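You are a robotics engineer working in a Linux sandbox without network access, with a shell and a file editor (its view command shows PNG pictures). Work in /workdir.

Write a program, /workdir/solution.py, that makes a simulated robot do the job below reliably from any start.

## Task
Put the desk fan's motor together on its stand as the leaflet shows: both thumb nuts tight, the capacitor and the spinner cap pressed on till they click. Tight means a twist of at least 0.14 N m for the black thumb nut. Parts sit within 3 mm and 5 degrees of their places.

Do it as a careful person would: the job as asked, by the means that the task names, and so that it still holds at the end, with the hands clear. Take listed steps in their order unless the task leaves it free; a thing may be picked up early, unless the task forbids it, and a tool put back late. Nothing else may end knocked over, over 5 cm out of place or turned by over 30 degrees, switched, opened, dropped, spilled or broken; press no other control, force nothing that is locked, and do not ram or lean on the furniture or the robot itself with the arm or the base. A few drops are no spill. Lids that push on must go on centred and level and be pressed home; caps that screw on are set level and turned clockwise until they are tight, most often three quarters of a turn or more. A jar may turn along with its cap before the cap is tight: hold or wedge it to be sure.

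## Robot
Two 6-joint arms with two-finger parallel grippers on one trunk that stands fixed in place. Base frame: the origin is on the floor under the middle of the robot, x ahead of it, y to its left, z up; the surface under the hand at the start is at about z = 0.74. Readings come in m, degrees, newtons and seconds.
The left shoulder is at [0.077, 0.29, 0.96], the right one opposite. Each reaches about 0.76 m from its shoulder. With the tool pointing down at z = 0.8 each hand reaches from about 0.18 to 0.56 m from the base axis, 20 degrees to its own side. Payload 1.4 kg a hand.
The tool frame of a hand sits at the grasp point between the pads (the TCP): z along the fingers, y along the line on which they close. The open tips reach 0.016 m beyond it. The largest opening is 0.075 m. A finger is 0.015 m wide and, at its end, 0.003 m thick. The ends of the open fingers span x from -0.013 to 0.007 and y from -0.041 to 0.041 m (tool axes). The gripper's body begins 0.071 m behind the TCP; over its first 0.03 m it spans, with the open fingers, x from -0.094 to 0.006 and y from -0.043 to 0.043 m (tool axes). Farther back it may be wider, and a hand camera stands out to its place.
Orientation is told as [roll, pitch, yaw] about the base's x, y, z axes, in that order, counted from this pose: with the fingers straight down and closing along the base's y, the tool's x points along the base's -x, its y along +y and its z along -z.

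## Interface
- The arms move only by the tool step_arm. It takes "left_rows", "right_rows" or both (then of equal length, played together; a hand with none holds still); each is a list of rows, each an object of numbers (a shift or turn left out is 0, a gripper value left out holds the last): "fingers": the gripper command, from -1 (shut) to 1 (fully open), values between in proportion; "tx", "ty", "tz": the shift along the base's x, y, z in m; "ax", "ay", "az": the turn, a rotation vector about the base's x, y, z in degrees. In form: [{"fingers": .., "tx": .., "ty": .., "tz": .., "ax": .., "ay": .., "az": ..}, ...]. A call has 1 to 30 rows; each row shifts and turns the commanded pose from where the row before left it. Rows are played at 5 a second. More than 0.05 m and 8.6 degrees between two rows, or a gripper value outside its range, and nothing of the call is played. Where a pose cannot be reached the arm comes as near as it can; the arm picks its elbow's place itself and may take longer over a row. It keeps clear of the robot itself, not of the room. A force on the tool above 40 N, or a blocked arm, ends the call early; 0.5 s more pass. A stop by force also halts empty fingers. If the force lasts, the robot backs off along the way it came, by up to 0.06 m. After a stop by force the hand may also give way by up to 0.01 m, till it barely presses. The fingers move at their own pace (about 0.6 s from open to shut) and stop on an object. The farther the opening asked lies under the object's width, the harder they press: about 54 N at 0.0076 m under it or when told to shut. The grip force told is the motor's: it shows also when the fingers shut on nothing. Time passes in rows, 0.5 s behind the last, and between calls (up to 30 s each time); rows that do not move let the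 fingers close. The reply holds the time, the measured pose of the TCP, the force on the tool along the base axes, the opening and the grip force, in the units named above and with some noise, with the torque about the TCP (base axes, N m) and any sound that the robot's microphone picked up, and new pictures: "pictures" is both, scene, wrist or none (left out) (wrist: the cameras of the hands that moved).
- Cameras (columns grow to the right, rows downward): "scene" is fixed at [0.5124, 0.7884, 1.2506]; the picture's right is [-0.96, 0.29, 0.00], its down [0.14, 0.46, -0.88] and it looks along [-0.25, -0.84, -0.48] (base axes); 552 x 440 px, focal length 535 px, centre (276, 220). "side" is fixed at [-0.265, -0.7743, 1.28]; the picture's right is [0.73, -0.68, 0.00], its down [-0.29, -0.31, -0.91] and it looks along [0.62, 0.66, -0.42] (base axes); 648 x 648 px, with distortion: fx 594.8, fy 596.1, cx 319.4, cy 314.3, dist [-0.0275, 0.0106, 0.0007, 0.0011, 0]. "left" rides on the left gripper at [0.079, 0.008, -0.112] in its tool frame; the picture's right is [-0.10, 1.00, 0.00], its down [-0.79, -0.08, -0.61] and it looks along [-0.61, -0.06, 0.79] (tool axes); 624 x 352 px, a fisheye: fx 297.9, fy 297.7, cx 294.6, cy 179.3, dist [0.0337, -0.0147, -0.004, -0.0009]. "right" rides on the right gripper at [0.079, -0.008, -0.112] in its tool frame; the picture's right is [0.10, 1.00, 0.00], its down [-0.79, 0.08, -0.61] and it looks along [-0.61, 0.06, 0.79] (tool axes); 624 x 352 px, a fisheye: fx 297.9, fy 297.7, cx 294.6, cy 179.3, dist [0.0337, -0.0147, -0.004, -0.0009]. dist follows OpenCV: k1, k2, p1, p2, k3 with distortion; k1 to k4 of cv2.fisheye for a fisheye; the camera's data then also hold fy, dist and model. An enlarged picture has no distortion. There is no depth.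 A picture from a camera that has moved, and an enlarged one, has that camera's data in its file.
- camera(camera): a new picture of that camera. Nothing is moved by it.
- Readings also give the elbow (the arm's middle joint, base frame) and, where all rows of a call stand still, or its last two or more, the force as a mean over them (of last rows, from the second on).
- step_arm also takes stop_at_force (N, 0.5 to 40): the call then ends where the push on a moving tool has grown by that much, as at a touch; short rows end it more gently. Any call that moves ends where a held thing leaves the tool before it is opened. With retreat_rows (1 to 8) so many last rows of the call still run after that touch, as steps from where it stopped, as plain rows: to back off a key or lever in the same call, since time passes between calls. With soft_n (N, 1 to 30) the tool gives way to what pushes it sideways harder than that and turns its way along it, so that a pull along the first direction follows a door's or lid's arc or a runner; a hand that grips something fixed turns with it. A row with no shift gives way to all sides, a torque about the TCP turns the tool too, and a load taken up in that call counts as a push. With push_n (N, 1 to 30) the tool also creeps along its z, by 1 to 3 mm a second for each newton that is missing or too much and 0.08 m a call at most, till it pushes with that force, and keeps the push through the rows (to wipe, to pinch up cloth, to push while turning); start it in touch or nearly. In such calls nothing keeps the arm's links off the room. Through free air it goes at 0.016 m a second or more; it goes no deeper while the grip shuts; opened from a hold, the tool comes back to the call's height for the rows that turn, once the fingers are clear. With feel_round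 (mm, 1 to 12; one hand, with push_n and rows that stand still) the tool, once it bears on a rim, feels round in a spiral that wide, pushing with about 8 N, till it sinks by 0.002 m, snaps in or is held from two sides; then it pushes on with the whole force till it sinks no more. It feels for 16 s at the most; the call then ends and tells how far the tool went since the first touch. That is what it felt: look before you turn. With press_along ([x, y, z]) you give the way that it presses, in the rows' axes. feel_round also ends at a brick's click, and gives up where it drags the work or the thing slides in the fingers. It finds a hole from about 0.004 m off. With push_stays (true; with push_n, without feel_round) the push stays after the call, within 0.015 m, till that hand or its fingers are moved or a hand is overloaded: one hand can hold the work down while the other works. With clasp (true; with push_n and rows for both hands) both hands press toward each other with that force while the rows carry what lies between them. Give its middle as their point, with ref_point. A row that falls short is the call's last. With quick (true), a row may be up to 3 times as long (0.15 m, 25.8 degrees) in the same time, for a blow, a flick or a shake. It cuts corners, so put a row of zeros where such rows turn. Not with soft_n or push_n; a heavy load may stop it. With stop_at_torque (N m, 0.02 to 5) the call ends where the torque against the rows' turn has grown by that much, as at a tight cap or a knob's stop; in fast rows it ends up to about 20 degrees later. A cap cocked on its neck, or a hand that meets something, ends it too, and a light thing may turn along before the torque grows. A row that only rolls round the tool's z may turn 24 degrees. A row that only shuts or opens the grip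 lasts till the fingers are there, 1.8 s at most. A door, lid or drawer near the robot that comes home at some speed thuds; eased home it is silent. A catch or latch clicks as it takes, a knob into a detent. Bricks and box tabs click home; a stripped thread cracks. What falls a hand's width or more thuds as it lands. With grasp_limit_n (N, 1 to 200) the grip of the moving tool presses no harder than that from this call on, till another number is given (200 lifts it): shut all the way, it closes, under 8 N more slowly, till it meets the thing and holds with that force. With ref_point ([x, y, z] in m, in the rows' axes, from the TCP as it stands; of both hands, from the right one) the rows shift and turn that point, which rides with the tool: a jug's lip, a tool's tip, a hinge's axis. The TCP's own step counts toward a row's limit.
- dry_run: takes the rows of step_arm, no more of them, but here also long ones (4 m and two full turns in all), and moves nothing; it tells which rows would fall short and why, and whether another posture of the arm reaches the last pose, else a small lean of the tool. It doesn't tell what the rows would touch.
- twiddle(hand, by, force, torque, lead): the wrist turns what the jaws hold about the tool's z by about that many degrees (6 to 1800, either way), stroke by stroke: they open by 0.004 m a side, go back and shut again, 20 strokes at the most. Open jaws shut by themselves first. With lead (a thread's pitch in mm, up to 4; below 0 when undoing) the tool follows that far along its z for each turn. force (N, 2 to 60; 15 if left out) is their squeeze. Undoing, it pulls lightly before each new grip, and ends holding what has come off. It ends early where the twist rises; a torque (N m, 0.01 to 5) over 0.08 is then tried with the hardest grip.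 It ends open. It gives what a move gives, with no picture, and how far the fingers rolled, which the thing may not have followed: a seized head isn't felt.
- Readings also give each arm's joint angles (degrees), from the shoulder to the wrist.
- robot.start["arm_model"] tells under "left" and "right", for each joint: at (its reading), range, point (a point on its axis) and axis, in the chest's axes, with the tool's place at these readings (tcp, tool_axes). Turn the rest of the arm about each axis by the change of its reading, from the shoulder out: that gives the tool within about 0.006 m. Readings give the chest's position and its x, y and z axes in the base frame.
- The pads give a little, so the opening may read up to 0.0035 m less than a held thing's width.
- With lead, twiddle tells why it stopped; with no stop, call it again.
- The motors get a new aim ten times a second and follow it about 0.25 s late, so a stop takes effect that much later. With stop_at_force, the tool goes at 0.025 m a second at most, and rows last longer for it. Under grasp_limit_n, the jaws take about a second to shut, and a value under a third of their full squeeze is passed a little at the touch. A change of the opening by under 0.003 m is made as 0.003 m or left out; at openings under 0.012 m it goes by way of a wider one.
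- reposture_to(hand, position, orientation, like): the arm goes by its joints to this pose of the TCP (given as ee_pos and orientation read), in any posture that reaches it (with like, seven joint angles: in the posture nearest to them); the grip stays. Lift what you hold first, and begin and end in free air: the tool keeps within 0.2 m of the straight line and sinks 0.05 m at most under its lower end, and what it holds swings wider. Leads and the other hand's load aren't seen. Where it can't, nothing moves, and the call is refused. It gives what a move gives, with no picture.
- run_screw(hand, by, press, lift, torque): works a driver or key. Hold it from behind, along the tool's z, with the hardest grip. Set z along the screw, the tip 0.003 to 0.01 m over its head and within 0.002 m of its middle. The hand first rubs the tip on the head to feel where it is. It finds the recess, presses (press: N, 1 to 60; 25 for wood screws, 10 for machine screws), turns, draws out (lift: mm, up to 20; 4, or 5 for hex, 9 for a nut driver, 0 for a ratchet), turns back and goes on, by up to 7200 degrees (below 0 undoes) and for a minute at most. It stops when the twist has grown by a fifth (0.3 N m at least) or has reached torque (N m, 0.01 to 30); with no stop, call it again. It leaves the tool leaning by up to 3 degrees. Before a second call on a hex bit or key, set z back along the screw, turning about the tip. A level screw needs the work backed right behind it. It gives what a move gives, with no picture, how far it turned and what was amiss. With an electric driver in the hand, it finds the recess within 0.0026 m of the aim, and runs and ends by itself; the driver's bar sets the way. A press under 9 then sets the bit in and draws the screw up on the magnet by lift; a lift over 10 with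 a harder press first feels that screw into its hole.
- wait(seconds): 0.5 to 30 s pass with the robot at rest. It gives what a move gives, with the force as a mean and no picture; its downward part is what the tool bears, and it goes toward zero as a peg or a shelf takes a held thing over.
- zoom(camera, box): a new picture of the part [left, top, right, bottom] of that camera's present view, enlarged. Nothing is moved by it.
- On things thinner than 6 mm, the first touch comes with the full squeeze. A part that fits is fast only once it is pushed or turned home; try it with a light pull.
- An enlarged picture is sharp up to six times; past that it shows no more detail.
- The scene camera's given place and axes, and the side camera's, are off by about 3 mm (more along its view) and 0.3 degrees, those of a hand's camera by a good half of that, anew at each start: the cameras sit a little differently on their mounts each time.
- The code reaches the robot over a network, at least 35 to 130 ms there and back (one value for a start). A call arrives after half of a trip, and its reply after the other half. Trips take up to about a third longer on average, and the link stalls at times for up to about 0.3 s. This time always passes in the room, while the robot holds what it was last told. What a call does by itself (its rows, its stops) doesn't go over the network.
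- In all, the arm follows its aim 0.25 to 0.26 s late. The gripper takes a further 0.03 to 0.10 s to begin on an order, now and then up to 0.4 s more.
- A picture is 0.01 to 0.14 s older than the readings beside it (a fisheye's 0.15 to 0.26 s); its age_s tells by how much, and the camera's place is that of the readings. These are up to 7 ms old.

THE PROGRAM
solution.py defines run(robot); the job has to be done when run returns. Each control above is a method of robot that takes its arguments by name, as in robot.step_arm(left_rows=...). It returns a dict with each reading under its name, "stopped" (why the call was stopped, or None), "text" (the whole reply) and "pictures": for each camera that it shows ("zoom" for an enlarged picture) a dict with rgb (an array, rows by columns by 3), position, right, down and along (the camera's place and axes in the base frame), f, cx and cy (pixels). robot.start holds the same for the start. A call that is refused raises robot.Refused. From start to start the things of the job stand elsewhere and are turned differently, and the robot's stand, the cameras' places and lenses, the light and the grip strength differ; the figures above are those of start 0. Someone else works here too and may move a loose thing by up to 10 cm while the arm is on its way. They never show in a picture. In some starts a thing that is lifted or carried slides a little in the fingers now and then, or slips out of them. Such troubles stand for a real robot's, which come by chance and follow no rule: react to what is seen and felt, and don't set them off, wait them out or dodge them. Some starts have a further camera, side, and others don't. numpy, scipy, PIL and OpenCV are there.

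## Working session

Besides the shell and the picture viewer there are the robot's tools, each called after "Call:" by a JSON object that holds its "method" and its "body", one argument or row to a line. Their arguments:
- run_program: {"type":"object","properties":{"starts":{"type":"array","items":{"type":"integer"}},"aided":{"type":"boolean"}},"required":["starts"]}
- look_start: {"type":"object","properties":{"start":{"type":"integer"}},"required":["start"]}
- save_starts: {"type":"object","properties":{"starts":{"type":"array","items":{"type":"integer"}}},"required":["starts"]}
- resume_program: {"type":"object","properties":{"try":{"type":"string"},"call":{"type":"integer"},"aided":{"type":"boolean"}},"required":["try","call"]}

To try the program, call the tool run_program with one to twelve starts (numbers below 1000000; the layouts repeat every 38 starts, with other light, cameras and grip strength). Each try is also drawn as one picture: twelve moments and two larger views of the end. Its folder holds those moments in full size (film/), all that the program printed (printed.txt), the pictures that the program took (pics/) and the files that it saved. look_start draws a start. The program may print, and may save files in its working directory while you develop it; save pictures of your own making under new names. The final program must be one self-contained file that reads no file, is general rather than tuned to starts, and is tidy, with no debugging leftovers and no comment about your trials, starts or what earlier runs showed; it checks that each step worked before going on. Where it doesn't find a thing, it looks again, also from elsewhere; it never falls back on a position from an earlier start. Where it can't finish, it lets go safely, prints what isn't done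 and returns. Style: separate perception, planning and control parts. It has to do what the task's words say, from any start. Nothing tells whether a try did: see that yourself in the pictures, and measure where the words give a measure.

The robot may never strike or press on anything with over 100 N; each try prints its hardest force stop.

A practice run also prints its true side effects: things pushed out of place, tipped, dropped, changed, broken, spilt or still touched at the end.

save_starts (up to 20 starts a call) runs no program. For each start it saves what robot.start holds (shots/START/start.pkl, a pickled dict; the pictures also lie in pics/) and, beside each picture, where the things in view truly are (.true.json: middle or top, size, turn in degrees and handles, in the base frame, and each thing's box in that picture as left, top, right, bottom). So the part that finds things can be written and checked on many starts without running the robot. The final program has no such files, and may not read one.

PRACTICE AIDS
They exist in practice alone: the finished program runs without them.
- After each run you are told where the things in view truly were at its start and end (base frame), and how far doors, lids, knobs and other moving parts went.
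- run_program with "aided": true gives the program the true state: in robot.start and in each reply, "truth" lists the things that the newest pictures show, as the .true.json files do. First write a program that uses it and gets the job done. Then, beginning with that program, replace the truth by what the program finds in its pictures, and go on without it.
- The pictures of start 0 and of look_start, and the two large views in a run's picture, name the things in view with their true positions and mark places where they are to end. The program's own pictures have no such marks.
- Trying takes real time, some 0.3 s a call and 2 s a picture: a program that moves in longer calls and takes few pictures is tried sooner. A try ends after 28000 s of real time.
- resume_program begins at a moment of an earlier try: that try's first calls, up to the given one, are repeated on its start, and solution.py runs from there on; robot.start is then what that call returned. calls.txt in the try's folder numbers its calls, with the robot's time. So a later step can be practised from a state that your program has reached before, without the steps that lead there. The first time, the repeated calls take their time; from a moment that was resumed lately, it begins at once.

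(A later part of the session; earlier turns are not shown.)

```bash
cd /workdir; cat src/65_seat.py
```

```text
class Seating:
    """Brings the part in a hand down to its seat on the stand, or to so far short of it."""

    STIRS_ON_THE_MOUTH = ((4.4 * MM, 0, 0.9), (5 * MM, 3, 1.5))
    STIRS_FARTHER_IN = ((1.5 * MM, 4, 0.9), (4 * MM, 1, 1.2))

    def __init__(self, arm, eyes, placed, short, guide):
        """placed is the part's pose on the stand; the guide is the part, if any, onto which it goes first."""
        self.arm, self.eyes, self.placed, self.short, self.guide = arm, eyes, placed, short, guide
        self.world, self.stand, self.hand, self.thing = eyes.world, eyes.world.stand, arm.hand, arm.hand.load
        self.mouth = self.thing.kind.mouth

    def goal(self, height):
        """The tool's pose with the part at this height over its seat."""
        T = raised(self.placed, height)
        if self.guide:
            origin, axis = self.guide.local[:3, 3], self.guide.local[:3, 2]
            level = carry(self.guide.local, self.guide.shape.hull)[:, 2].max()
            aside = (origin + axis * (level - origin[2]) / axis[2]) * (1, 1, 0)
            T = shifted(T, aside * np.clip(2 * height / self.mouth - 0.5, 0, 1))
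        return self.stand.pose @ T @ inverse(self.thing.local)

    def offset(self):
        """Of the part's middle from its place, in the stand's axes."""
        return carry(inverse(self.stand.pose), self.thing.centre) - carry(self.placed, self.thing.kind.middle)

    def height(self):
        return self.offset()[2]

    def look(self):
        self.eyes.watch_load(self.hand)
        self.eyes.watch_stand(self.hand)
        if self.guide:
            self.world.loosen(self.guide, doubt_of(0.3 * MM, 0.7, 3))
            self.eyes.measure(self.hand, self.guide)

    def stir(self, widest, rocking, push):
        """Rubs the part on what it has met, in a spiral, rocking it by so many degrees. Tells whether it sank."""
        height, steps = self.height() - 0.5 * MM, np.arange(27)
        T, pivot = self.goal(height), carry(self.stand.pose @ raised(self.placed, height), self.thing.kind.middle)
        spiral = np.linspace(0.2, 1, 27) * widest * np.exp(1j * (0.8 * steps + self.eyes.random.uniform(0, 7)))
        cone = np.radians(rocking) * np.minimum(np.minimum(steps + 1, 26 - steps) / 3, 1) * np.exp(0.55j * steps)
        poses = [shifted(turned_about(T, pivot, turn((lean.real, lean.imag, 0))), (shift.real, shift.imag, 0))
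                 for shift, lean in zip(spiral, cone)]
        postures, last = self.hand.model.solve(np.array(poses)), self.arm.postures(raised(T, -1.5 * MM))
        self.arm.play([*postures[self.hand.chain.slack(postures) > 0], last], push=push)
        return self.height() < max(height - MM, self.short + 2 * MM)

    def sink(self):
        """Lowers the part as far as it is to go; tells whether it got there."""
        while self.height() > self.short + 2 * MM:
            before = self.height()
            step = (4 if before > self.mouth - 4 * MM else 14) * MM
            target = max(min(before - step, self.mouth - 2.5 * MM), self.short - MM)
            self.arm.glide(self.goal(target), 6 * MM, push=1.0)
            if self.height() > max(target + 0.25 * (before - target - 5 * MM), self.short) + 2 * MM:
                stirs = self.STIRS_ON_THE_MOUTH if self.height() > self.mouth - 4 * MM else self.STIRS_FARTHER_IN
                if not any(self.stir(*stir) for stir in stirs):
                    return False
        return True

    def enter(self, attempt):
        """Goes in from just over the mouth; tells whether the part is home."""
        self.arm.glide(self.goal(self.mouth + 3 * MM), 6 * MM)
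        self.arm.settle(self.goal(self.mouth + 3 * MM), 1.0 * MM, self.thing.local[:3, 3], 0.4)
        return self.sink()

    def run(self):
        """Tells whether the part has gone on."""
        self.arm.travel(self.goal(self.mouth + 14 * MM))
        for attempt in range(6):
            self.look()
            way_back = self.goal(self.mouth + 8 * MM)
            if self.arm.planner.strain(self.hand, way_back, 0.5) == np.inf:
                raise Blocked("the way back would be out of reach")
            if self.enter(attempt):
                return True
            self.arm.glide(way_back, 6 * MM, push=0.0)
        return False


class Snapping(Seating):
    """Sets a part on and presses it till it clicks."""

    def press(self):
        q = self.arm.postures(self.goal(self.height()))
        self.arm.heard = ""
        for newtons in (6, 11, 15, 19, 23, 27, 32):
            self.arm.press(q, newtons)
            if "snap" in self.arm.heard or "click" in self.arm.heard:
                return True
        self.arm.relax()
        return False

    def enter(self, attempt):
        return super().enter(attempt) and self.press()


class Clipping(Snapping):
    """Tips the capacitor into its clip, one corner first, draws it against two walls and sets it upright there."""

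    DOWN = ((10, 2, 2, 1, 1), (8, 2, 2, 1, 1), (6, 2, 2, 1, 1))
    UPRIGHT = ((6.5, 0, 0, 1, 1), (6.5, -2, -2, 1, 1), (6, -2, -2, 1, 1), (6, -2, -2, 1, 0.6), (6, -2, -2, 1, 0.3),
               (6, -2, -1.5, 1, 0), (5, -2, -1, 0.7, 0), (5, -2, -1, 0.4, 0), (4, -2, -1, 0.2, 0), (4, -1.5, -1, 0, 0))

    def tipped(self, corner, steps):
        """The tool's poses for steps of height, x and y (mm) and the shares of the leans toward x and y."""
        (sx, sy), axes, poses = corner, self.stand.pose[:3, :3], []
        for height, x, y, lean_x, lean_y in steps:
            foot = carry(self.stand.pose, self.placed[:3, 3] + height * MM * UP)
            lean = turn(axes @ np.radians([5 * sy * lean_y, -10 * sx * lean_x, 0]))
            poses.append(shifted(turned_about(self.goal(height * MM), foot, lean), axes @ (sx * x, sy * y, 0) * MM))
        return np.array(poses)

    def corners(self):
        """The corners of the clip into which the hand has room to tip the capacitor; the best first."""
        planner, costs = self.arm.planner, {}
        for corner in itertools.product((1, -1), repeat=2):
            poses = self.tipped(corner, self.DOWN + self.UPRIGHT)
            room = gaps(poses, bare_hand(self.hand.gap), planner.obstacles(), 5 * MM).min()
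            costs[corner] = planner.strain(self.hand, poses).max() / 10 - room / MM
        enough = max(min(costs.values()) + 0.5, 0)
        return [corner for corner in sorted(costs, key=costs.get) if costs[corner] < min(enough, 3)]

    def enter(self, attempt):
        arm, corners = self.arm, self.corners()
        if not corners:
            raise Unsure("there is no room for the hand at the clip")
        corner = corners[attempt % len(corners)]
        over = self.tipped(corner, [(13, 2, 2, 1, 1)])[0]
        arm.glide(over, 4 * MM)
        arm.settle(over, 1.2 * MM, self.thing.local[:3, 3], 0.4)
        arm.play(arm.postures(self.tipped(corner, self.DOWN)), push=0.8)
        pull = self.stand.pose[:3, :3] @ (-1.2 * corner[0], -1.0 * corner[1], -1.5)
        arm.play(arm.postures(self.tipped(corner, self.UPRIGHT)), push=pull)
        arm.glide(self.goal(2 * MM), 3 * MM, push=2.5)
        caught = np.linalg.norm(self.offset()[:2]) < (3.5 + 0.2 * attempt) * MM
        return caught and self.height() < (5.5 + 0.4 * attempt) * MM and self.press()


class Screwing:
    """Runs a thumb nut down its stud with light strokes, and then tightens it with a firm grip."""

    OPENING, PITCH, START = 28 * MM, 0.8 * MM, 5 * MM
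    SLIP, ENOUGH, TIGHT = 0.085, 0.19, 0.24

    def __init__(self, arm, eyes, nut, seat, first, degrees):
        """A stroke begins at the tool's pose first, on the stand, and turns by these degrees."""
        self.arm, self.eyes, self.nut, self.seat, self.first, self.degrees = arm, eyes, nut, seat, first, degrees
        self.world, self.hand = eyes.world, arm.hand

    def height(self):
        return (self.nut.local - self.seat)[2, 3]

    def arc(self, step):
        """The tool's poses along a stroke, about so many degrees apart."""
        rotations = turns(UP, -np.radians(np.linspace(0, self.degrees, 1 + round(self.degrees / step))))
        return self.world.stand.pose @ raised(turned_about(self.first, self.seat[:3, 3], rotations), self.height())

    def look(self):
        self.eyes.watch_stand(self.hand)
        self.world.loosen(self.nut, doubt_of((0.1 * MM, 0.1 * MM, 0.7 * MM), 0.5))
        return self.eyes.measure(self.hand, self.nut)

    def grip(self, newtons):
        self.arm.shut(newtons)
        if not NUT.widths[0] - 5 * MM < self.hand.gap < NUT.widths[0] + 3 * MM:
            raise Setback("the fingers have missed the nut")

    def go_back(self, arc):
        self.arm.open(self.OPENING)
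        self.arm.play(self.arm.postures(arc[-2::-1]), quick=True)

    def run_down(self, depth):
        """Turns the nut by so much of its thread, or till it is down and the fingers slip on it, which it tells."""
        advance = self.PITCH * self.degrees / 360
        for _ in range(int(np.ceil(depth / advance))):
            self.grip(15)
            self.arm.play(self.arm.postures(self.arc(12)[1:]), push=0.7, quick=True)
            slipping = self.arm.moment[2] > self.SLIP
            self.nut.local = raised(self.nut.local, -np.clip(self.height(), 0, advance))
            self.go_back(self.arc(15))
            if slipping:
                return True
        return False

    def tighten(self):
        """Turns by small steps till the nut bears the torque; gives the greatest one that it has borne."""
        arm, most = self.arm, 0.0
        for stroke in range(5):
            self.grip(200)
            arc = self.arc(6)
            for k in range(1, len(arc) - stroke % 3):
                arm.glide(arc[k], push=0.3)
                wound_up = STIFFNESS[5] * (abs(arm.aim[5] - self.hand.q[5]) - 2 * STICKING[5])
                most = max(most, min(arm.moment[2], wound_up))
                if most >= self.TIGHT:
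                    break
            arm.relax()
            if most >= (self.TIGHT if stroke < 2 else self.ENOUGH):
                break
            self.go_back(arc[:k + 1])
        arm.open(self.OPENING)
        return most

    def run(self):
        """Tells whether the nut is tight."""
        arm = self.arm
        arm.travel(raised(self.arc(15)[0], APPROACH), self.OPENING)
        self.look()
        arm.glide(self.arc(15)[0], 6 * MM)
        for _ in range(8):
            arm.settle(self.arc(15)[0], 1.0 * MM)
            depth = self.height()
            if (self.run_down(min(depth, 1.6 * MM)) or depth < 1.6 * MM) and self.tighten() >= self.ENOUGH:
                return True
            self.look()
        return False
```

```bash
cd /workdir; cat src/50_plan.py
```

```text
# ======================================================================================
# Planning
# ======================================================================================

PAD_SPOTS = ((1, 10, 0.0), (1, 7, 0.1), (1, 12.5, 0.4), (3.7, 13, 1.2), (-2.5, 13, 1.2))
WIDEST = 0.075
HIGHEST = 0.985  # of the tool: higher up, the wrist may meet a shelf over the bench
APPROACH = 30 * MM
TRAVEL_MARGIN = 20 * MM
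LEANS = {"seat": 33, "seat at a slant": 47}
WAYS_DOWN = ("on its foot", "on its side", "as it is")


def gaps(poses, bodies, obstacles, most, floor=TABLE):
    """For each tool pose: how far, up to most, the bodies on the tool are from the floor and the obstacles."""
    least = np.full(len(poses), most)
    for shape, local in bodies:
        T = poses @ local
        corners = carry(T, shape.hull)
        low, high = corners.min(1), corners.max(1)
        least = np.minimum(least, low[:, 2] - floor)
        for other, U, other_low, other_high in obstacles:
            near = np.flatnonzero(np.all((low < other_high + most) & (high > other_low - most), axis=1))
            relative = inverse(U) @ T[near]
            for solid, probes, X in ((other, shape.probes, relative), (shape, other.probes, inverse(relative))):
                if len(near):
                    distances = solid.distance(carry(X, probes).reshape(-1, 3), most)
                    least[near] = np.minimum(least[near], distances.reshape(len(near), -1).min(1))
    return least


def boxed(bodies):
    """Obstacles, each with the box around it."""
    return [(shape, T, carry(T, shape.hull).min(0), carry(T, shape.hull).max(0)) for shape, T in bodies]


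def bare_hand(gap):
    return [(hand_shape(gap), np.eye(4)), (CAMERA_BODY, np.eye(4))]


def loaded_hand(hand, gap):
    return bare_hand(gap) + ([(hand.load.shape, hand.load.local)] if hand.load else [])


def covers(body, point):
    """Whether the point lies within the box round a body, or just over it."""
    corners = carry(body[1], body[0].hull)
    return np.all(np.abs(point - np.clip(point, corners.min(0), corners.max(0))) < 3 * MM)


def drawn_out(T, distance):
    """The tool raised in such a way that the open fingers slide off what is between them."""
    across = T[:3, 1]
    return shifted(T, np.multiply.outer(distance, unit(UP - across * across[2])))


def steepness(T):
    """Degrees between the fingers and straight down."""
    return np.degrees(np.arccos(np.clip(-T[..., 2, 2], -1, 1)))


def footprint(kind):
    """The radius that a thing takes up on the table."""
    return np.linalg.norm((kind.shape.hull - kind.middle)[:, :3 if kind.sides else 2], axis=1).max()


class Holds:
    """Ways to grip a thing: the tool's poses in its frame, by direction (rows) and by the place of the pads."""

    def __init__(self, poses, widths, costs):
        self.poses, self.widths, self.costs = np.array(poses), np.array(widths), np.array(costs)

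    @staticmethod
    @functools.lru_cache(maxsize=None)
    def of(kind):
        """All holds on a kind, but for those that its symmetry gives."""
        leans = np.arange(-180, 180, 5)
        yaws = np.arange(0, 360 // kind.fold, 15 if kind.fold == 3 else 90) if kind.fold else [0]
        ways = [(way, kind.widths[int(yaw % 180 == 0)], kind.holds, 0.0)
                for yaw in yaws for way in tool_rotation(yaw, leans)]
        if kind.tumbles:
            ways += [(about((1, 0, 0), side) @ way, kind.widths[2], np.full_like(kind.holds, kind.middle[2]), 2.0)
                     for side in (90, -90) for way in tool_rotation(0, leans if kind.fold else [0])]
        spots = list(itertools.product(range(len(kind.holds)), PAD_SPOTS))
        return Holds([[pose(heights[rank] * UP - way @ (x, 0, z) * MM, way) for rank, (x, z, _) in spots]
                      for way, _, heights, _ in ways], [width for _, width, _, _ in ways],
                     [[way[3] + 0.3 * rank + spot[2] for rank, spot in spots] for way in ways])


class Options:
    """The costs of the tool's poses for each hold (rows) at each place of a thing (columns).

    The room round a pose is slow to work out, so only the poses that promise most are probed.
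    """

    def __init__(self, planner, hand, thing, holds, goal, rows=True, least=1.3 * MM):
        """least is the room that the hand has to keep from other things."""
        self.planner, self.holds, self.goal, self.least = planner, holds, goal, least
        poses = goal.places[None] @ holds.poses[:, :1]
        steep, askew = steepness(poses), np.abs(poses[..., 2, 1])
        usable = (steep < goal.steepest) & (askew < 0.45) & np.reshape(rows, (-1, 1))
        costs = np.full(usable.shape, np.inf)
        costs[usable] = (steep[usable] / 25) ** 2 + (askew[usable] / 0.2) ** 2 + np.maximum(
            planner.strain(hand, poses[usable]), 0.7 * planner.strain(hand, raised(poses[usable], goal.rise)))
        for T in thing.tried if goal.taking else []:
            costs += 6 * np.exp(-np.sum((poses - T)[..., :3, :3] ** 2, (-1, -2)) / 0.2)
        way, place = np.nonzero(np.isfinite(costs + goal.costs))
        ends = np.array([(5.5, 0, 16), (-3.3, 0, 16), (-97, 0, -51), (88, 0, -105)]) * MM
        heights = np.einsum("nj,nvkj->nvk", goal.places[place, 2, :3], carry(holds.poses, ends)[way]).min(2)
        heights += goal.drop + (goal.places[:, 2, 3] - lowest(thing.shape, goal.places))[place, None]
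        heights -= (askew[way, place] * (holds.widths[way] / 2 + 6 * MM))[:, None]
        low = np.where(heights > max(least, 0), 2 * np.maximum(1 - heights / (3.5 * MM), 0) ** 2, np.inf)
        self.costs = np.full((*holds.costs.shape, len(goal.places)), np.inf, np.float32)
        self.costs[way, :, place] = (costs + goal.costs)[way, place][:, None] + low
        self.costs = self.costs.reshape(-1, len(goal.places))
        self.openings = np.zeros(self.costs.shape, np.float32)
        world = planner.world
        built = [other for other in world.things if other is world.stand or other.fitted]
        self.built = boxed([(other.shape, other.pose) for other in built if goal.taking and thing not in built])
        self.boards = boxed([(board.shape, board.pose) for board in world.boards])
        self.obstacles = planner.obstacles(*world.boards, *([] if goal.taking else [thing]))

    def hoped(self):
        return self.costs.min(1)

    def known(self):
        return np.where(self.openings > 0, self.costs, np.inf)

    def probe(self, other_costs, scatter):
        """Works out the room at the poses that are cheapest together with the other costs of their holds."""
        totals = np.where(self.openings > 0, np.inf, self.costs + other_costs[:, None]).ravel()
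        chosen = np.flatnonzero(np.isfinite(totals))
        chosen = chosen[np.argsort(totals[chosen] + scatter * self.planner.random.normal(size=len(chosen)))[:60]]
        rows, columns = np.unravel_index(chosen, self.costs.shape)
        widths, over_boards = self.holds.widths[rows // self.holds.costs.shape[1]], np.clip(self.least, 0, MM)
        for width in np.unique(widths):
            at = rows[widths == width], columns[widths == width]
            poses = self.goal.places[at[1]] @ self.holds.poses.reshape(-1, 4, 4)[at[0]]
            clear = gaps(poses, bare_hand(width)[:1], self.boards + self.built, 2 * MM) > over_boards
            for height in np.arange(1, 4) * APPROACH if self.built else ():
                clear &= gaps(raised(poses, height), bare_hand(width + 7 * MM), self.built, 2 * MM) > MM
            best = np.full(len(poses), np.inf)
            self.openings[at] = width
            for extra in (12 * MM, 7 * MM) if self.goal.taking else (6 * MM,):
                opening, open_to = min(width + extra, WIDEST), np.flatnonzero(clear & (best > 1))
                room = gaps(poses[open_to], bare_hand(opening), self.obstacles, 6 * MM, 0.0)
                room[gaps(poses[open_to], bare_hand(opening)[:1], self.boards, 2 * MM) < over_boards] = -np.inf
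                cost = 4 * (1 - room / (6 * MM)) ** 2 + 3 * np.maximum(1 - room / MM, 0) + (extra == 7 * MM) / 2
                cost[room < self.least] = np.inf
                better = open_to[cost < best[open_to]]
                self.openings[at[0][better], at[1][better]] = opening
                best[open_to] = np.minimum(best[open_to], cost)
            self.costs[at] += best

    def best(self, row):
        column = self.known()[row].argmin()
        return Reach(self.goal.places[column], self.holds.poses.reshape(-1, 4, 4)[row],
                     self.holds.widths[row // self.holds.costs.shape[1]], float(self.openings[row, column]))


class Goal:
    """Places for a thing, each with a cost. The tool comes down on them from rise above, no steeper than steepest.

    Let go there, the thing will sink by drop."""

    def __init__(self, places, costs=0.0, steepest=56, rise=APPROACH, taking=False, drop=0.0):
        self.places, self.costs = np.array(places).reshape(-1, 4, 4), costs
        self.steepest, self.rise, self.taking, self.drop = steepest, rise, taking, drop


class Reach:
    """A thing's place, the tool's pose in its frame, the width there and the opening of the fingers round it."""

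    def __init__(self, place, hold, width, opening):
        self.place, self.hold, self.width, self.opening = place, hold, width, opening
        self.pose = place @ hold


class Planner:
    def __init__(self, world):
        self.world = world
        self.random = np.random.default_rng(0)

    def obstacles(self, *left_out):
        held = [hand.load for hand in self.world.hands]
        return boxed(self.world.bodies(*left_out, *held) + self.world.fixtures + self.world.keep_out)

    def hands_for(self, point):
        """The hands: empty ones first, and of those the nearer."""
        return sorted(self.world.hands, key=lambda hand: (hand.load is not None, np.linalg.norm(hand.base - point)))

    def strain(self, hand, poses, least=2.5):
        """The cost of tool poses for the arm: infinite where its slack is under the least."""
        q = hand.model.solve(poses)
        slack = hand.chain.slack(q)
        with np.errstate(invalid="ignore"):
            cost = (np.maximum(12 - slack, 0) / 5) ** 2 + (q[..., 5] / 2.5) ** 2
        return np.where(slack > least, cost, np.inf)

    # ---- paths

    def _lifted(self, hand, q, height):
        """A posture with the tool turned as at q but at this height, as little nearer to the base as need be."""
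        T = hand.model.forward(q)
        inward = np.outer(np.arange(0, 0.2, 0.01), unit((hand.base - T[:3, 3]) * (1, 1, 0)))
        options = hand.model.solve(shifted(T, max(height - T[2, 3], 0) * UP + inward))
        options = options[hand.chain.slack(options) > 3]
        return options[0] if len(options) else q

    def _detours(self, hand, start, goal):
        yield []
        for height in (0.83, 0.87, 0.91, 0.95):
            first, last = self._lifted(hand, start, height), self._lifted(hand, goal, height)
            yield [first, last]
            yield [first, np.r_[last[:5], first[5]], last]
            yield [first, np.r_[first[:5], last[5]], last]
        for _ in range(40):
            height = self.random.uniform(0.85, 0.97)
            first, last = self._lifted(hand, start, height), self._lifted(hand, goal, height)
            between = (first + last) / 2 + self.random.normal(size=6) * np.radians([10, 15, 15, 20, 10, 40])
            if hand.chain.slack(between) > 3:
                yield [first, between, last]

    def route(self, hand, goal, gap):
        """Postures that lead clear of everything to the goal, and the room at each; None if there are none."""
        bodies = loaded_hand(hand, gap)
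        obstacles = self.obstacles() + boxed(self.world.other_hand(hand).bodies())
        best, best_spare = None, -0.4 * TRAVEL_MARGIN
        for vias in self._detours(hand, hand.q, goal):
            stops = [hand.q] + vias + [goal]
            legs = [np.linspace(a, b, 2 + int(np.abs(b - a).max() / np.radians(2.5)))[1:]
                    for a, b in zip(stops, stops[1:])]
            path = np.vstack([hand.q] + legs)
            slack = hand.chain.slack(path)
            if slack.min() < min(slack[0], slack[-1], 2) - 0.5:
                continue
            poses = hand.model.forward(path)
            if poses[:, 2, 3].max() > max(HIGHEST, poses[0, 2, 3]) + 0.02:
                continue
            room = gaps(poses, bodies, obstacles, 1.5 * TRAVEL_MARGIN)
            tips = carry(poses, [(0, 0, 0), (0.05, 0, 0)])
            way = np.r_[0, np.cumsum(np.linalg.norm(np.diff(tips, axis=0), axis=2).max(1))]
            ends = np.minimum(room[[0, -1]], 0.6 * room[[0, -1]])
            needed = np.minimum(np.minimum(ends[0] + 0.15 * way, ends[1] + 0.15 * (way[-1] - way)), TRAVEL_MARGIN)
            spare = (room - needed).min()
            if spare >= -1e-6:
                return path, room
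            if spare > best_spare and np.all(room > 0.5 * needed):
                best, best_spare = (path, room), spare
        return best

    def above(self, hand, least):
        """The lowest clear pose of the tool at least so far over the present one; else the highest in reach."""
        distances = np.arange(0, 0.14, 5 * MM)
        poses = (raised if hand.load else drawn_out)(hand.pose, distances)
        within = np.logical_and.accumulate((hand.chain.slack(hand.model.solve(poses)) > 1) & (poses[:, 2, 3] < HIGHEST))
        clear = gaps(poses, loaded_hand(hand, hand.gap), self.obstacles(), 8 * MM) > 7 * MM
        good = np.flatnonzero(within & clear & (distances >= least))
        return poses[good[0] if len(good) else max(within.sum() - 1, 0)]

    # ---- views

    def view(self, hand, point, distance, shunned=(), facing=None):
        """A pose of the tool whose camera sees the point past the fingers, from about this distance, not along
        the shunned directions and, if facing is given, from that side or its opposite. None if there is none."""
        ranges = distance * np.array([0.85, 1, 1.2, 1.45, 1.75])
        grid = np.meshgrid(np.arange(0, 360, 15), np.arange(-20, 41, 10), ranges)
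        yaws, leans, distances = (values.ravel() for values in grid)
        rotations = tool_rotation(yaws, leans)
        sights = rotations @ hand.mount[:3, :3] @ unit((0, -0.3, 1))
        eyes = point - sights * distances[:, None]
        poses = pose(eyes - rotations @ hand.mount[:3, 3], rotations)
        costs = self.strain(hand, poses) + 6 * (1 + sights[:, 2]) + (4 * np.log(distances / distance)) ** 2
        costs += np.nan_to_num(np.abs(hand.model.solve(poses) - hand.q).max(1)) / 3
        costs += 0.1 * self.random.normal(size=len(costs))
        for sight in shunned:
            costs += 8 * np.exp((sights @ sight - 1) / 0.06)
        if facing is not None:
            costs += 25 * np.maximum(0.55 - np.abs(sights @ facing), 0)
        costs[poses[:, 2, 3] > HIGHEST] = np.inf
        obstacles = self.obstacles()
        others = [(shape, inverse(T)) for shape, T in self.world.bodies() if not covers((shape, T), point)]
        for some in np.array_split(np.argsort(costs)[:np.isfinite(costs).sum()], 16):
            for k in some[gaps(poses[some], loaded_hand(hand, hand.gap), obstacles, 0.02) > 0.015]:
                if not any(shape.blocks(carry(back, [point]), carry(back, eyes[k]))[0] for shape, back in others):
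                    return poses[k]
        return None

    # ---- grasps

    def _cheapest(self, holds, tables):
        """The hold that is cheapest over all these options, as its cost and a reach for each; None if none is clear."""
        own = holds.costs.ravel()
        for trial in range(40):
            for k, table in enumerate(tables):
                costs = [other.known().min(1) for other in tables[:k]] + [other.hoped() for other in tables[k + 1:]]
                table.probe(own + sum(costs), 0.2 + 0.12 * trial)
            totals = own + sum(table.known().min(1) for table in tables)
            if totals.min() <= (own + sum(table.hoped() for table in tables)).min() + 0.3 + 0.25 * trial:
                break
        row = totals.argmin()
        return (totals[row], *[table.best(row) for table in tables]) if np.isfinite(totals[row]) else None

    def transfer(self, hand, thing, goal, skews=(0,)):
        """The cost of the best way for a hand to take a thing to the goal, the grasp and the release; or None.

        The fingers may be turned from where they would lie flat on it by one of the skews (degrees)."""
        holds, alike = Holds.of(thing.kind), thing.kind.alike
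        places = [turned_about(thing.pose, thing.centre, yawed(skew)) @ alike for skew in skews]
        take = Options(self, hand, thing, holds, Goal(places, np.repeat(np.abs(skews) / 10, len(alike)), taking=True))
        rows = np.isfinite(take.hoped()).reshape(holds.costs.shape).any(1)
        return self._cheapest(holds, [take, Options(self, hand, thing, holds, goal, rows)]) if rows.any() else None

    def release(self, hand, width, goal):
        """The best way to bring what the hand holds to the goal, or None."""
        holds = Holds([[inverse(hand.load.local)]], [width], [[0.0]])
        found = self._cheapest(holds, [Options(self, hand, hand.load, holds, goal, least=-MM)])
        return found and found[1]

    def next_move(self, thing, purposes, step=None):
        """The hand and the grasp with which a part gets on, and the first of the purposes that can be served."""
        for purpose, hand in itertools.product(purposes, self.hands_for(thing.centre)):
            goal = self.seat(step, LEANS[purpose]) if purpose in LEANS else self.set_down(hand, thing, purpose)
            found = goal and self.transfer(hand, thing, goal, (0, 12, -12, 24, -24) if purpose == "as it is" else (0,))
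            if found:
                return hand, found[1], purpose
        return None

    def part_in_the_way(self, thing):
        """The neighbour without which a part could be taken, or None."""
        for other in sorted(self.world.loose_parts(thing), key=lambda p: np.linalg.norm(p.centre - thing.centre))[:3]:
            local, other.local = other.local, None
            move = self.next_move(thing, WAYS_DOWN)
            other.local = local
            if move:
                return other
        return None

    # ---- goals

    def seat(self, step, steepest):
        """The part of a step on its seat, or short of it, any way round that will do."""
        kind, short = step.kind, step.short
        ways = pose(rotation=turns(UP, np.radians(np.arange(0, 360, 10)))) if kind is BLADE else kind.alike
        places = raised(self.world.stand.pose @ step.seat @ ways, short)
        return Goal(places, 0.0, steepest, kind.mouth + 14 * MM - short)

    def spots(self, hand, thing, count=4):
        """Free points on the boards or between them at a good distance from the hand's base, with their costs."""
        world, radius = self.world, footprint(thing.kind)
        small, large = (board.centre for board in world.boards)
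        points = np.array([(x, y, TABLE) for x in small[0] + np.arange(-0.13, 0.11, 0.012)
                           for y in np.arange(large[1] - 0.07, small[1] + 0.045, 0.012)])
        costs = ((np.linalg.norm((points - hand.base)[:, :2], axis=1) - 0.36) / 0.04) ** 2
        for board in world.boards:
            outside = (np.abs(carry(inverse(board.pose), points)) - board.shape.hull.max(0))[:, :2].max(1)
            costs[np.abs(outside) < min(radius, 0.03) + 10 * MM] = np.inf
            points[outside < 0, 2] = BOARD_TOP
        for other in [world.stand] + world.loose_parts(thing):
            room = np.linalg.norm((points - other.centre)[:, :2], axis=1) - radius - footprint(other.kind)
            weight = 8 if other.kind.mouth < 20 * MM else 12
            costs += np.where(room > 15 * MM, weight * np.maximum(1 - room / 0.07, 0) ** 2, np.inf)
        found = []
        while len(found) < count and np.isfinite(costs.min()):
            found.append((points[costs.argmin()], costs.min()))
            costs[np.linalg.norm(points - found[-1][0], axis=1) < 0.05] = np.inf
        return found

    def set_down(self, hand, thing, how, drop=0.0):
        """A part on a free spot: on its foot, or so near to it that it drops on it; on its side; or as it is."""
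        kind = thing.kind
        if how == "as it is":
            ways = [(thing.pose[:3, :3], 0.0)]
        elif how == "on its side":
            leans = ((90, 0), (103, 3), (-90, 0), (-103, 3)) if kind.sides else ()
            ways = [(about((0, 1, 0), lean), cost) for lean, cost in leans]
        elif kind.tumbles:
            ways = [(about(axis, lean), (lean / 9) ** 2) for axis in kind.tipping_axes for lean in (0, 8, -8, 16, -16)]
        else:
            ways = [(np.eye(3), 0.0)] * (kind is not ROTOR)
        spots, places, costs = self.spots(hand, thing), [], []
        for (point, spot_cost), (way, way_cost), yaw in itertools.product(spots, ways, range(0, 360, 20)):
            T = pose(point - yawed(yaw) @ way @ kind.middle, yawed(yaw) @ way)
            places.append(raised(T, point[2] + drop - lowest(kind.shape, T)))
            away = T[:3, 2] @ unit((point - hand.base) * (1, 1, 0))
            costs.append(spot_cost + way_cost + (3 * abs(away) + 5 * max(away, 0)) * (how == "on its side"))
        return Goal(places, np.array(costs), drop=drop) if places else None

    def site_cost(self, T):
        """How awkward it is to work on the stand at these poses."""
        left, right = self.world.hands

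        def beyond(hand, seat):
            span = np.linalg.norm((carry(T, seat[:3, 3]) - hand.base)[..., :2], axis=-1)
            return (np.maximum(span - 0.42, 0) / 0.035) ** 2 + (np.maximum(0.28 - span, 0) / 0.03) ** 2

        def at_clip(yaw):
            hold = pose(CAPACITOR.holds[0] * UP, tool_rotation([yaw - 12, yaw + 12])) @ pose(-PAD)
            return self.strain(left, (T @ CAPACITOR.seats[0])[..., None, :, :] @ hold).max(-1)

        costs = 1.5 * beyond(left, CAP.seats[0]) + beyond(right, SHELL.seats[0])
        costs += np.minimum(at_clip(0), at_clip(-90)).clip(0, 12)
        for seat in NUT.seats:
            costs += 0.2 * beyond(left, seat) + 0.5 * np.minimum(beyond(left, seat), beyond(right, seat))
        for part in self.world.loose_parts():
            room = np.linalg.norm((carry(T, STAND.middle) - part.centre)[..., :2], axis=-1) - footprint(part.kind)
            costs += 4 * np.maximum(1 - (room - 0.07) / 0.06, 0) ** 2
        return costs

    def sites(self):
        """The stand at the better places to which it can be slid; None if it stands well enough."""
        world, here = self.world, self.world.stand.pose
        yaw, near = heading(here[:3, 0]), world.workplace[0, 0] + 0.035
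        places = np.array([pose((x, y, TABLE), yawed(yaw + by)) for x in near + np.arange(0.055, 0.24, 0.015)
                           for y in np.arange(-0.09, 0.1, 0.015) for by in range(-75, 76, 15)])
        places = places[carry(places, STAND.shape.hull)[..., 0].min(1) > near]
        twists = np.array([twist_between(here, T) for T in places])
        costs = self.site_cost(places) + 1.0 + np.linalg.norm(twists[:, :3], axis=1) / 0.15 + (twists[:, 5] / 1.0) ** 2
        mounted = [part for part in world.parts if part.parent is world.stand]
        obstacles, plate, found = self.obstacles(world.stand, *mounted), [(STAND.shape, np.eye(4))], []
        needed = np.minimum(gaps(here[None], plate, obstacles, 0.02, 0.0) + np.linspace(-MM, 0.02, 7), 15 * MM)
        for k in np.argsort(costs)[:min(np.sum(costs < self.site_cost(here)), 200)]:
            way = np.array([nudged(here, share * twists[k]) for share in np.linspace(0, 1, 7)])
            if len(found) < 25 and np.all(gaps(way, plate, obstacles, 0.02, 0.0) >= needed):
                found.append(k)
        return Goal(places[found], 3 * costs[found], 40) if found else None

    def stroke(self, hand, nut, seat, opening):
        """The best clockwise turn round a nut, long, clear and in easy reach: its cost, the tool's pose on the
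        stand at its beginning, and its degrees."""
        stand, arcs = self.world.stand.pose, [(np.inf, None, 0)]
        obstacles = self.obstacles(nut, *self.world.of_kind(SHELL))
        for lean in (0, 12, 24):
            rotations = tool_rotation(np.arange(360, -360, -7.5), lean)
            poses = pose(carry(stand @ seat, 8.5 * MM * UP) - rotations @ PAD, rotations)
            room = np.tile(gaps(poses[:48], bare_hand(opening), obstacles, 6 * MM), 2)
            strain = np.maximum(self.strain(hand, poses), self.strain(hand, raised(poses, APPROACH + 5 * MM)))
            costs = np.where(room > 2.5 * MM, strain + 3 * (1 - room / (6 * MM)) ** 2 + (lean / 15) ** 2, np.inf)
            with np.errstate(invalid="ignore"):
                smooth = np.abs(np.diff(hand.model.solve(poses), axis=0)).max(1) < 0.4
            arcs += [(costs[k:k + count].max() + 100 / count, inverse(stand) @ poses[k], 7.5 * (count - 1))
                     for k in range(48) for count in range(5, 21) if smooth[k:k + count - 1].all()]
        return min(arcs, key=lambda arc: arc[0])
```

```bash
cd /workdir; cat src/70_job.py; cat dev/t_clip.py
```

```text
# ======================================================================================
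# The job
# ======================================================================================

class Search:
    """Finds things with the hand cameras and makes out how they lie."""

    def __init__(self, crew, eyes):
        self.crew, self.eyes, self.world = crew, eyes, eyes.world

    def everywhere(self, first):
        """Points all over the workplace, the nearest to the first one first."""
        low, high = self.world.workplace + [[0.07], [-0.07]]
        points = [np.array((x, y, TABLE)) for x in (low[0], high[0]) for y in np.linspace(low[1], high[1], 5)]
        return sorted(points, key=lambda point: np.linalg.norm(point - first))

    def sweep(self, things, points, distance):
        """Looks for the missing ones of these things toward each point, and from nearer wherever one may be."""
        queue, tried, sights = [(None, point) for point in points], [], []
        while queue and any(thing.missing for thing in things):
            sought, point = queue.pop(0)
            if sought is None or sought.missing:
                del sights[:-1]
                hand = self.crew.gaze(point, 0.75 * distance if sought else distance, sights)
                for thing, hint in self.eyes.scan(hand, things) if hand else []:
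                    if len(tried) < 3 * len(things) and all(np.linalg.norm(hint - other) > 0.03 for other in tried):
                        tried.append(hint)
                        queue.insert(len(tried) + 1, (thing, hint))

    def survey(self):
        """Finds the stand, the boards and all the parts."""
        world = self.world
        for hand in world.hands:
            self.eyes.scan(hand, world.landmarks)
        self.sweep(world.landmarks, self.everywhere(world.workplace.mean(0).tolist() + [TABLE]), 0.36)
        if any(thing.missing for thing in world.landmarks):
            raise Setback("the stand or a board is not to be found")
        world.mark_out()
        for part in world.parts:
            part.missing = True
        for board in world.boards[::-1]:
            parts = [part for part in world.parts if (part.kind.widths[0] > 30 * MM) == (board.kind is LARGE_BOARD)]
            self.sweep(parts, [board.centre + (x, 0, 0) for x in (0.06, -0.06)], 0.3)
        self.sweep(world.parts, self.everywhere(world.boards[0].centre), 0.28)
        missing = [part.kind.name for part in world.parts if part.missing]
        if missing:
            raise Setback("not to be found: " + ", ".join(missing))
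        rotor, = world.of_kind(ROTOR)
        if tilt_of(rotor.pose) < 10:
            world.fixtures.append((SOCKET, pose((*rotor.pose[:2, 3], BOARD_TOP))))
        world.keep_out = []

    def find(self, thing):
        """Looks for a missing thing, first where it was last and, if that is by the stand, over its seat."""
        last = np.r_[thing.centre[:2], TABLE]
        points = [last, last] + self.everywhere(last)
        if self.world.lost_by_the_stand(thing):
            points[:1] = [carry(self.world.stand.pose @ thing.kind.seats[0], 20 * MM * UP), last] * 2
        self.sweep([thing], points, 0.28)
        if thing.missing:
            raise Setback(f"the {thing.kind.name} is not to be found")

    def inspect(self, thing):
        """Looks at a part from near by, till a view bears out the one before and its top is told from its foot."""
        sights, top_known = [], thing.kind is not CAPACITOR
        for _ in range(6):
            if thing.missing:
                self.find(thing)
            axis = thing.pose[:3, 2]
            hand = self.crew.gaze(thing.centre, 0.2, sights, *(([axis, -axis], None) if top_known else ([], axis)))
            if hand is None:
                break
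            agreed, picture = self.eyes.review(hand, thing)
            if thing.kind is CAPACITOR:
                top_known = not thing.missing and (self.eyes.read_label(picture, thing) or (agreed and top_known))
            self.eyes.scan(hand, [thing])
            if agreed and top_known:
                return self.world.rest_flat(thing)
        raise Setback(f"the {thing.kind.name} cannot be made out")

    def confirm(self, hand, thing):
        """Measures a part on the stand, from where the hand is or else from elsewhere; tells whether it showed."""
        sights = []
        while hand:
            self.eyes.watch_stand(hand)
            if self.eyes.measure(hand, thing):
                return True
            hand = len(sights) < 2 and self.crew.gaze(thing.centre, 0.2, sights)
        return False


class Step:
    """A step of the leaflet: the part, how it goes on, how far short of its seat it is brought, and its guide."""

    def __init__(self, kind, way=Seating, short=0, guide=None, seat=0):
        self.kind, self.way, self.short, self.guide, self.seat = kind, way, short * MM, guide, kind.seats[seat]


STEPS = (Step(BUSH), Step(STATOR), Step(ROTOR), Step(COLLAR, short=6, guide=ROTOR), Step(SHELL, guide=ROTOR),
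         Step(NUT, short=5), Step(NUT, short=5, seat=1), Step(CAPACITOR, Clipping), Step(BLADE, guide=ROTOR),
         Step(CAP, Snapping, short=4, guide=BLADE))


class Job:
    def __init__(self, robot):
        self.world = World(robot.start)
        self.eyes, self.planner = Eyes(robot, self.world), Planner(self.world)
        self.crew = Crew(robot, self.planner)
        self.search = Search(self.crew, self.eyes)
        self.troubles, self.trouble = (Setback, robot.Refused, ValueError, IndexError, cv2.error), None
        self.site = None
        for hand in self.world.hands:
            self.eyes.calibrate(self.eyes.adopt(hand, robot.start["pictures"][hand.side]))

    # ---- handling

    def take(self, hand, thing, grasp, newtons):
        """Closes the fingers on a thing, after a last look from just over it."""
        arm, hold = self.crew.use(hand), inverse(thing.pose) @ grasp.pose
        thing.tried.append(grasp.pose)
        arm.travel(drawn_out(grasp.pose, APPROACH), grasp.opening)
        for _ in range(3):
            before = thing.pose @ hold
            if self.eyes.measure(hand, thing) is False:
                thing.missing = thing is self.world.stand
                raise Setback(f"the {thing.kind.name} is not where it was")
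            self.world.rest_flat(thing)
            change = twist_between(before, thing.pose @ hold)
            if np.linalg.norm(change[:3]) < 4 * MM and np.linalg.norm(change[3:]) < np.radians(3):
                break
            arm.glide(drawn_out(thing.pose @ hold, APPROACH))
        arm.glide(drawn_out(thing.pose @ hold, 0.6 * APPROACH))
        arm.glide(thing.pose @ hold, 6 * MM, push=0.0)
        if not arm.settle(thing.pose @ hold, 0.8 * MM):
            raise Blocked("something is in the way")
        arm.shut(newtons)
        if not grasp.width - 5 * MM < hand.gap < grasp.width + 5 * MM:
            raise Setback(f"the fingers have missed the {thing.kind.name}")
        pad, across = carry(hand.pose, PAD), hand.pose[:3, 1]
        T = turned_about(thing.pose, pad, swing(thing.pose[:3, :3] @ hold[:3, 1], across))
        T = shifted(T, across * ((pad - carry(T, thing.kind.middle * UP)) @ across))
        T = min(T @ thing.kind.alike, key=lambda way: np.linalg.norm((way - grasp.place)[:3, :3]))
        self.world.place(thing, hand, T, doubt_of((1.0 * MM, 0.5 * MM, 0.8 * MM), (1.5, 2.5), 1.5, hand.pose[:3, :3]))
        hand.load, hand.width, thing.tried = thing, grasp.width, []
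        return arm

    def let_go(self, arm, opening):
        """Opens the fingers on a load that is borne by something else."""
        thing = arm.hand.load
        arm.relax()
        T = thing.pose
        arm.open(opening)
        arm.hand.load = None
        if thing is self.world.stand:
            self.world.place_flat(thing, T, 2 * MM, 1.5)
        else:
            self.world.place(thing, ROOM, T, doubt_of(2 * MM, 5))

    def put_down(self, arm, *ways):
        """Sets the part in the hand down on a free spot, in the first of these ways that is in reach."""
        hand, thing = arm.hand, arm.hand.load
        for how, drop in itertools.product((*ways, "as it is"), (0.0, 2 * MM, 4 * MM)):
            goal = self.planner.set_down(hand, thing, how, drop)
            release = goal and self.planner.release(hand, hand.width, goal)
            if release:
                break
        else:
            raise Setback(f"there is no place for the {thing.kind.name}")
        self.crew.use(hand).travel(raised(release.pose, APPROACH))
        self.eyes.scan(hand)
        arm.glide(raised(release.pose, 6 * MM), 6 * MM)
        arm.glide(raised(release.pose, -MM), 3 * MM, push=0.7)
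        self.let_go(arm, release.opening)
        arm.rise()
        if how == "on its foot":
            thing.local = turned_about(thing.pose, thing.centre, swing(thing.pose[:3, 2], UP))

    def lift(self, thing, hand, grasp, purpose):
        """Takes a part up. Unless it is to go on its seat now, sets it down anew and looks how it lies."""
        arm = self.take(hand, thing, grasp, 50)
        if not arm.rise(share=0.3):
            self.let_go(arm, grasp.opening)
            thing.tried.append(grasp.pose)
            raise Setback(f"the {thing.kind.name} does not come free")
        if purpose != "as it is":
            self.eyes.watch_load(hand)
        if purpose not in LEANS:
            self.put_down(arm, purpose, "on its foot")
            self.search.inspect(thing)

    def make_room(self, thing):
        """Sets aside the part that keeps the hands from this one."""
        other = self.planner.part_in_the_way(thing)
        if other:
            self.search.inspect(other)
        move = other and self.planner.next_move(other, WAYS_DOWN)
        if not move:
            self.world.narrow_margin()
            raise Setback(f"there is no way to grip the {thing.kind.name}")
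        self.lift(other, *move)
        self.search.inspect(thing)

    def fetch(self, thing, step):
        """Takes a part up in such a way that it can go on, if need be after setting it down anew; gives the arm."""
        purposes = ["seat", "on its foot", "seat at a slant", "on its side", "as it is"]
        for _ in range(6):
            move = self.planner.next_move(thing, purposes, step)
            if move is None:
                self.make_room(thing)
                continue
            self.lift(thing, *move)
            if move[2] in LEANS:
                return self.crew.arm_of(thing.parent)
            if move[2] == "on its foot":
                purposes[1:3] = "seat at a slant", "on its foot"
        raise Setback(f"the {thing.kind.name} cannot be taken so that it goes on")

    def insert(self, arm, step):
        """Puts the part in the hand on, lets go and looks whether it sits."""
        world, hand, thing = self.world, arm.hand, arm.hand.load
        release = self.planner.release(hand, hand.width, self.planner.seat(step, 54))
        if release is None:
            raise Unsure(f"the {thing.kind.name} cannot go on as it is held")
        placed = raised(inverse(world.stand.pose) @ release.place, -step.short)
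        guide = step.guide and world.of_kind(step.guide)[0]
        if not step.way(self.crew.use(hand), self.eyes, placed, step.short, guide).run():
            raise Unsure(f"the {thing.kind.name} does not go on")
        self.let_go(arm, release.opening)
        rest = raised(placed, Screwing.START * (thing.kind is NUT))
        world.place(thing, world.stand, world.stand.pose @ rest, doubt_of((0.7 * MM, 0.7 * MM, 1.5 * MM), 1.5))
        arm.rise()
        if not (self.search.confirm(hand, thing) and world.sits(thing, step.seat)):
            raise Setback(f"the {thing.kind.name} does not sit right")

    def screw(self, nut, seat):
        """Turns a nut tight with the hand that has the best stroke for it, and looks whether it is down."""
        strokes = {arm: self.planner.stroke(arm.hand, nut, seat, Screwing.OPENING) for arm in self.crew.arms}
        arm = min(strokes, key=lambda arm: strokes[arm][0] + 2 * (arm in self.crew.parked))
        _, first, degrees = strokes[arm]
        if first is None:
            raise Setback("the thumb nut is out of reach")
        self.crew.use(arm.hand)
        tight = Screwing(arm, self.eyes, nut, seat, first, degrees).run()
        arm.rise()
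        self.world.loosen(nut, doubt_of(0.5 * MM, 0.5))
        if not (tight and self.search.confirm(arm.hand, nut) and (nut.local - seat)[2, 3] < 1.5 * MM):
            raise Setback("the thumb nut is not tight")

    # ---- steps

    def slide_stand(self):
        """Slides the stand to where both hands can work on it, unless it stands there."""
        stand = self.world.stand
        for _ in range(2):
            self.site, goal = stand.centre, self.planner.sites()
            plans = [(self.planner.transfer(hand, stand, goal), hand) for hand in self.world.hands if goal]
            plans = [(*plan, hand) for plan, hand in plans if plan]
            if not plans:
                return
            _, grasp, release, hand = min(plans, key=lambda plan: plan[0])
            arm = self.take(hand, stand, grasp, 200)
            try:
                arm.haul(release.pose)
            finally:
                self.let_go(arm, grasp.opening)
            arm.rise()
            self.eyes.watch_stand(hand)
        self.site = stand.centre

    def mount(self, thing, step):
        """Does what is left of a step."""
        world, arm = self.world, self.crew.arm_of(thing.parent)
        if arm is None:
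            if np.linalg.norm(world.stand.centre - self.site) > 40 * MM:
                self.slide_stand()
            self.search.inspect(thing)
            if world.sits(thing, step.seat):
                world.place(thing, world.stand, thing.pose, doubt_of(0.5 * MM, 1))
            else:
                arm = self.fetch(thing, step)
        if arm:
            self.insert(arm, step)
        if thing.kind is NUT:
            self.screw(thing, step.seat)
        thing.fitted = True

    def recover(self):
        """After a setback: frees the hands, puts down what cannot stay in them and finds the stand if it has moved."""
        due = next((part for part in self.world.parts if not part.fitted), None)
        for arm in self.crew.arms:
            hand, load = arm.hand, arm.hand.load
            if load and hand.gap < hand.width - 5 * MM:
                hand.load = None
                fallen = raised(load.pose, TABLE - lowest(load.shape, load.pose))
                self.world.place(load, ROOM, fallen, doubt_of(30 * MM, 20))
                load.missing = True
            if arm.gripping and not hand.load:
                arm.relax()
                arm.open(arm.opening)
            if arm not in self.crew.parked:
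                arm.rise(APPROACH / 2)
            if hand.load and (hand.load is not due or isinstance(self.trouble, Unsure)):
                self.put_down(arm, "on its foot", "on its side")
        if self.world.stand.found and self.world.stand.missing:
            self.search.find(self.world.stand)

    def persist(self, tries, action, *arguments):
        """Tells whether the action has worked out within so many tries."""
        for _ in range(tries):
            try:
                if self.trouble:
                    self.recover()
                self.trouble = None
                action(*arguments)
                return True
            except self.troubles as trouble:
                self.trouble = trouble
                print("Setback:", trouble)
        return False

    def withdraw(self):
        for arm in self.crew.arms:
            if arm.hand.load:
                self.put_down(arm, "on its foot", "on its side")
        for arm in self.crew.arms:
            self.crew.park(arm)

    def run(self):
        if self.persist(3, self.search.survey):
            self.persist(3, self.slide_stand)
            for thing, step in zip(self.world.parts, STEPS):
                if not self.persist(10, self.mount, thing, step):
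                    break
        self.persist(3, self.withdraw)
        left = [part.kind.name for part in self.world.parts if not part.fitted]
        print("Not done: " + ", ".join(left) if left else "The motor is put together.")


def run(robot):
    Job(robot).run()
import sys; sys.path.insert(0,'/workdir/dev')
from t_plan import *
class A: pass
def scene(s,xy,yaw,cap,cyaw,seed=0):
    w=setup(s); Rz=yawed(yaw); T=pose(np.r_[xy,0.783]-Rz@STAND.shape.centre,Rz); T[2,3]=TABLE; w.stand.local=T
    for th,step in list(zip(w.parts,STEPS))[:7]:
        w.place(th,w.stand,w.stand.pose@step.seat,doubt_of(.001,1)); th.fitted=True
    c=w.parts[7]; w.place(c,ROOM,pose((*cap,BOARD_TOP),yawed(cyaw)),doubt_of(.001,1))
    P=Planner(w); P.random=np.random.default_rng(seed); return w,P,c
def corners(w,P,hand,c,hold,width,noise=None):
    keep=c.parent,c.local; c.parent,c.local=hand,inverse(hold if noise is None else nudged(hold,noise)); hand.load=c; hand.gap=width-0.002; hand.width=width
    rel=P.release(hand,width,P.seat(STEPS[7],54)); out='norelease'
    if rel:
        arm=A(); arm.hand=hand; arm.planner=P; eyes=A(); eyes.world=w
        C=Clipping(arm,eyes,inverse(w.stand.pose)@rel.place,0,None); out=[]
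        for corner in itertools.product((1,-1),repeat=2):
            poses=C.tipped(corner,C.DOWN+C.UPRIGHT); q=hand.model.solve(poses)
            out.append('%5.1f/%5.1f'%(gaps(poses,bare_hand(hand.gap),P.obstacles(),5*MM).min()/MM,hand.chain.slack(q).min()))
        out=' '.join(out)+' ok %d q %s'%(len(C.corners()),np.degrees(hand.model.solve(rel.pose)).round())
    c.parent,c.local=keep; hand.load=None
    return out
if __name__=='__main__':
  for seed in range(4):
    w,P,c=scene(32,(0.384,0.005),7,(0.488,0.211),80,seed)
    hand,grasp,how=P.next_move(c,["seat","on its foot","seat at a slant"],STEPS[7])
    print(how,hand.side,'w',grasp.width,'steep %.0f'%steepness(grasp.pose),(grasp.hold[:3,3]*1000).round(1),grasp.hold[:3,:3].round(2).tolist())
    rng=np.random.default_rng(seed)
    for k in range(3): print('   ',corners(w,P,hand,c,grasp.hold,grasp.width,None if k==0 else rng.normal(size=6)*np.r_[[0.0008]*3,[0.02]*3]))
```

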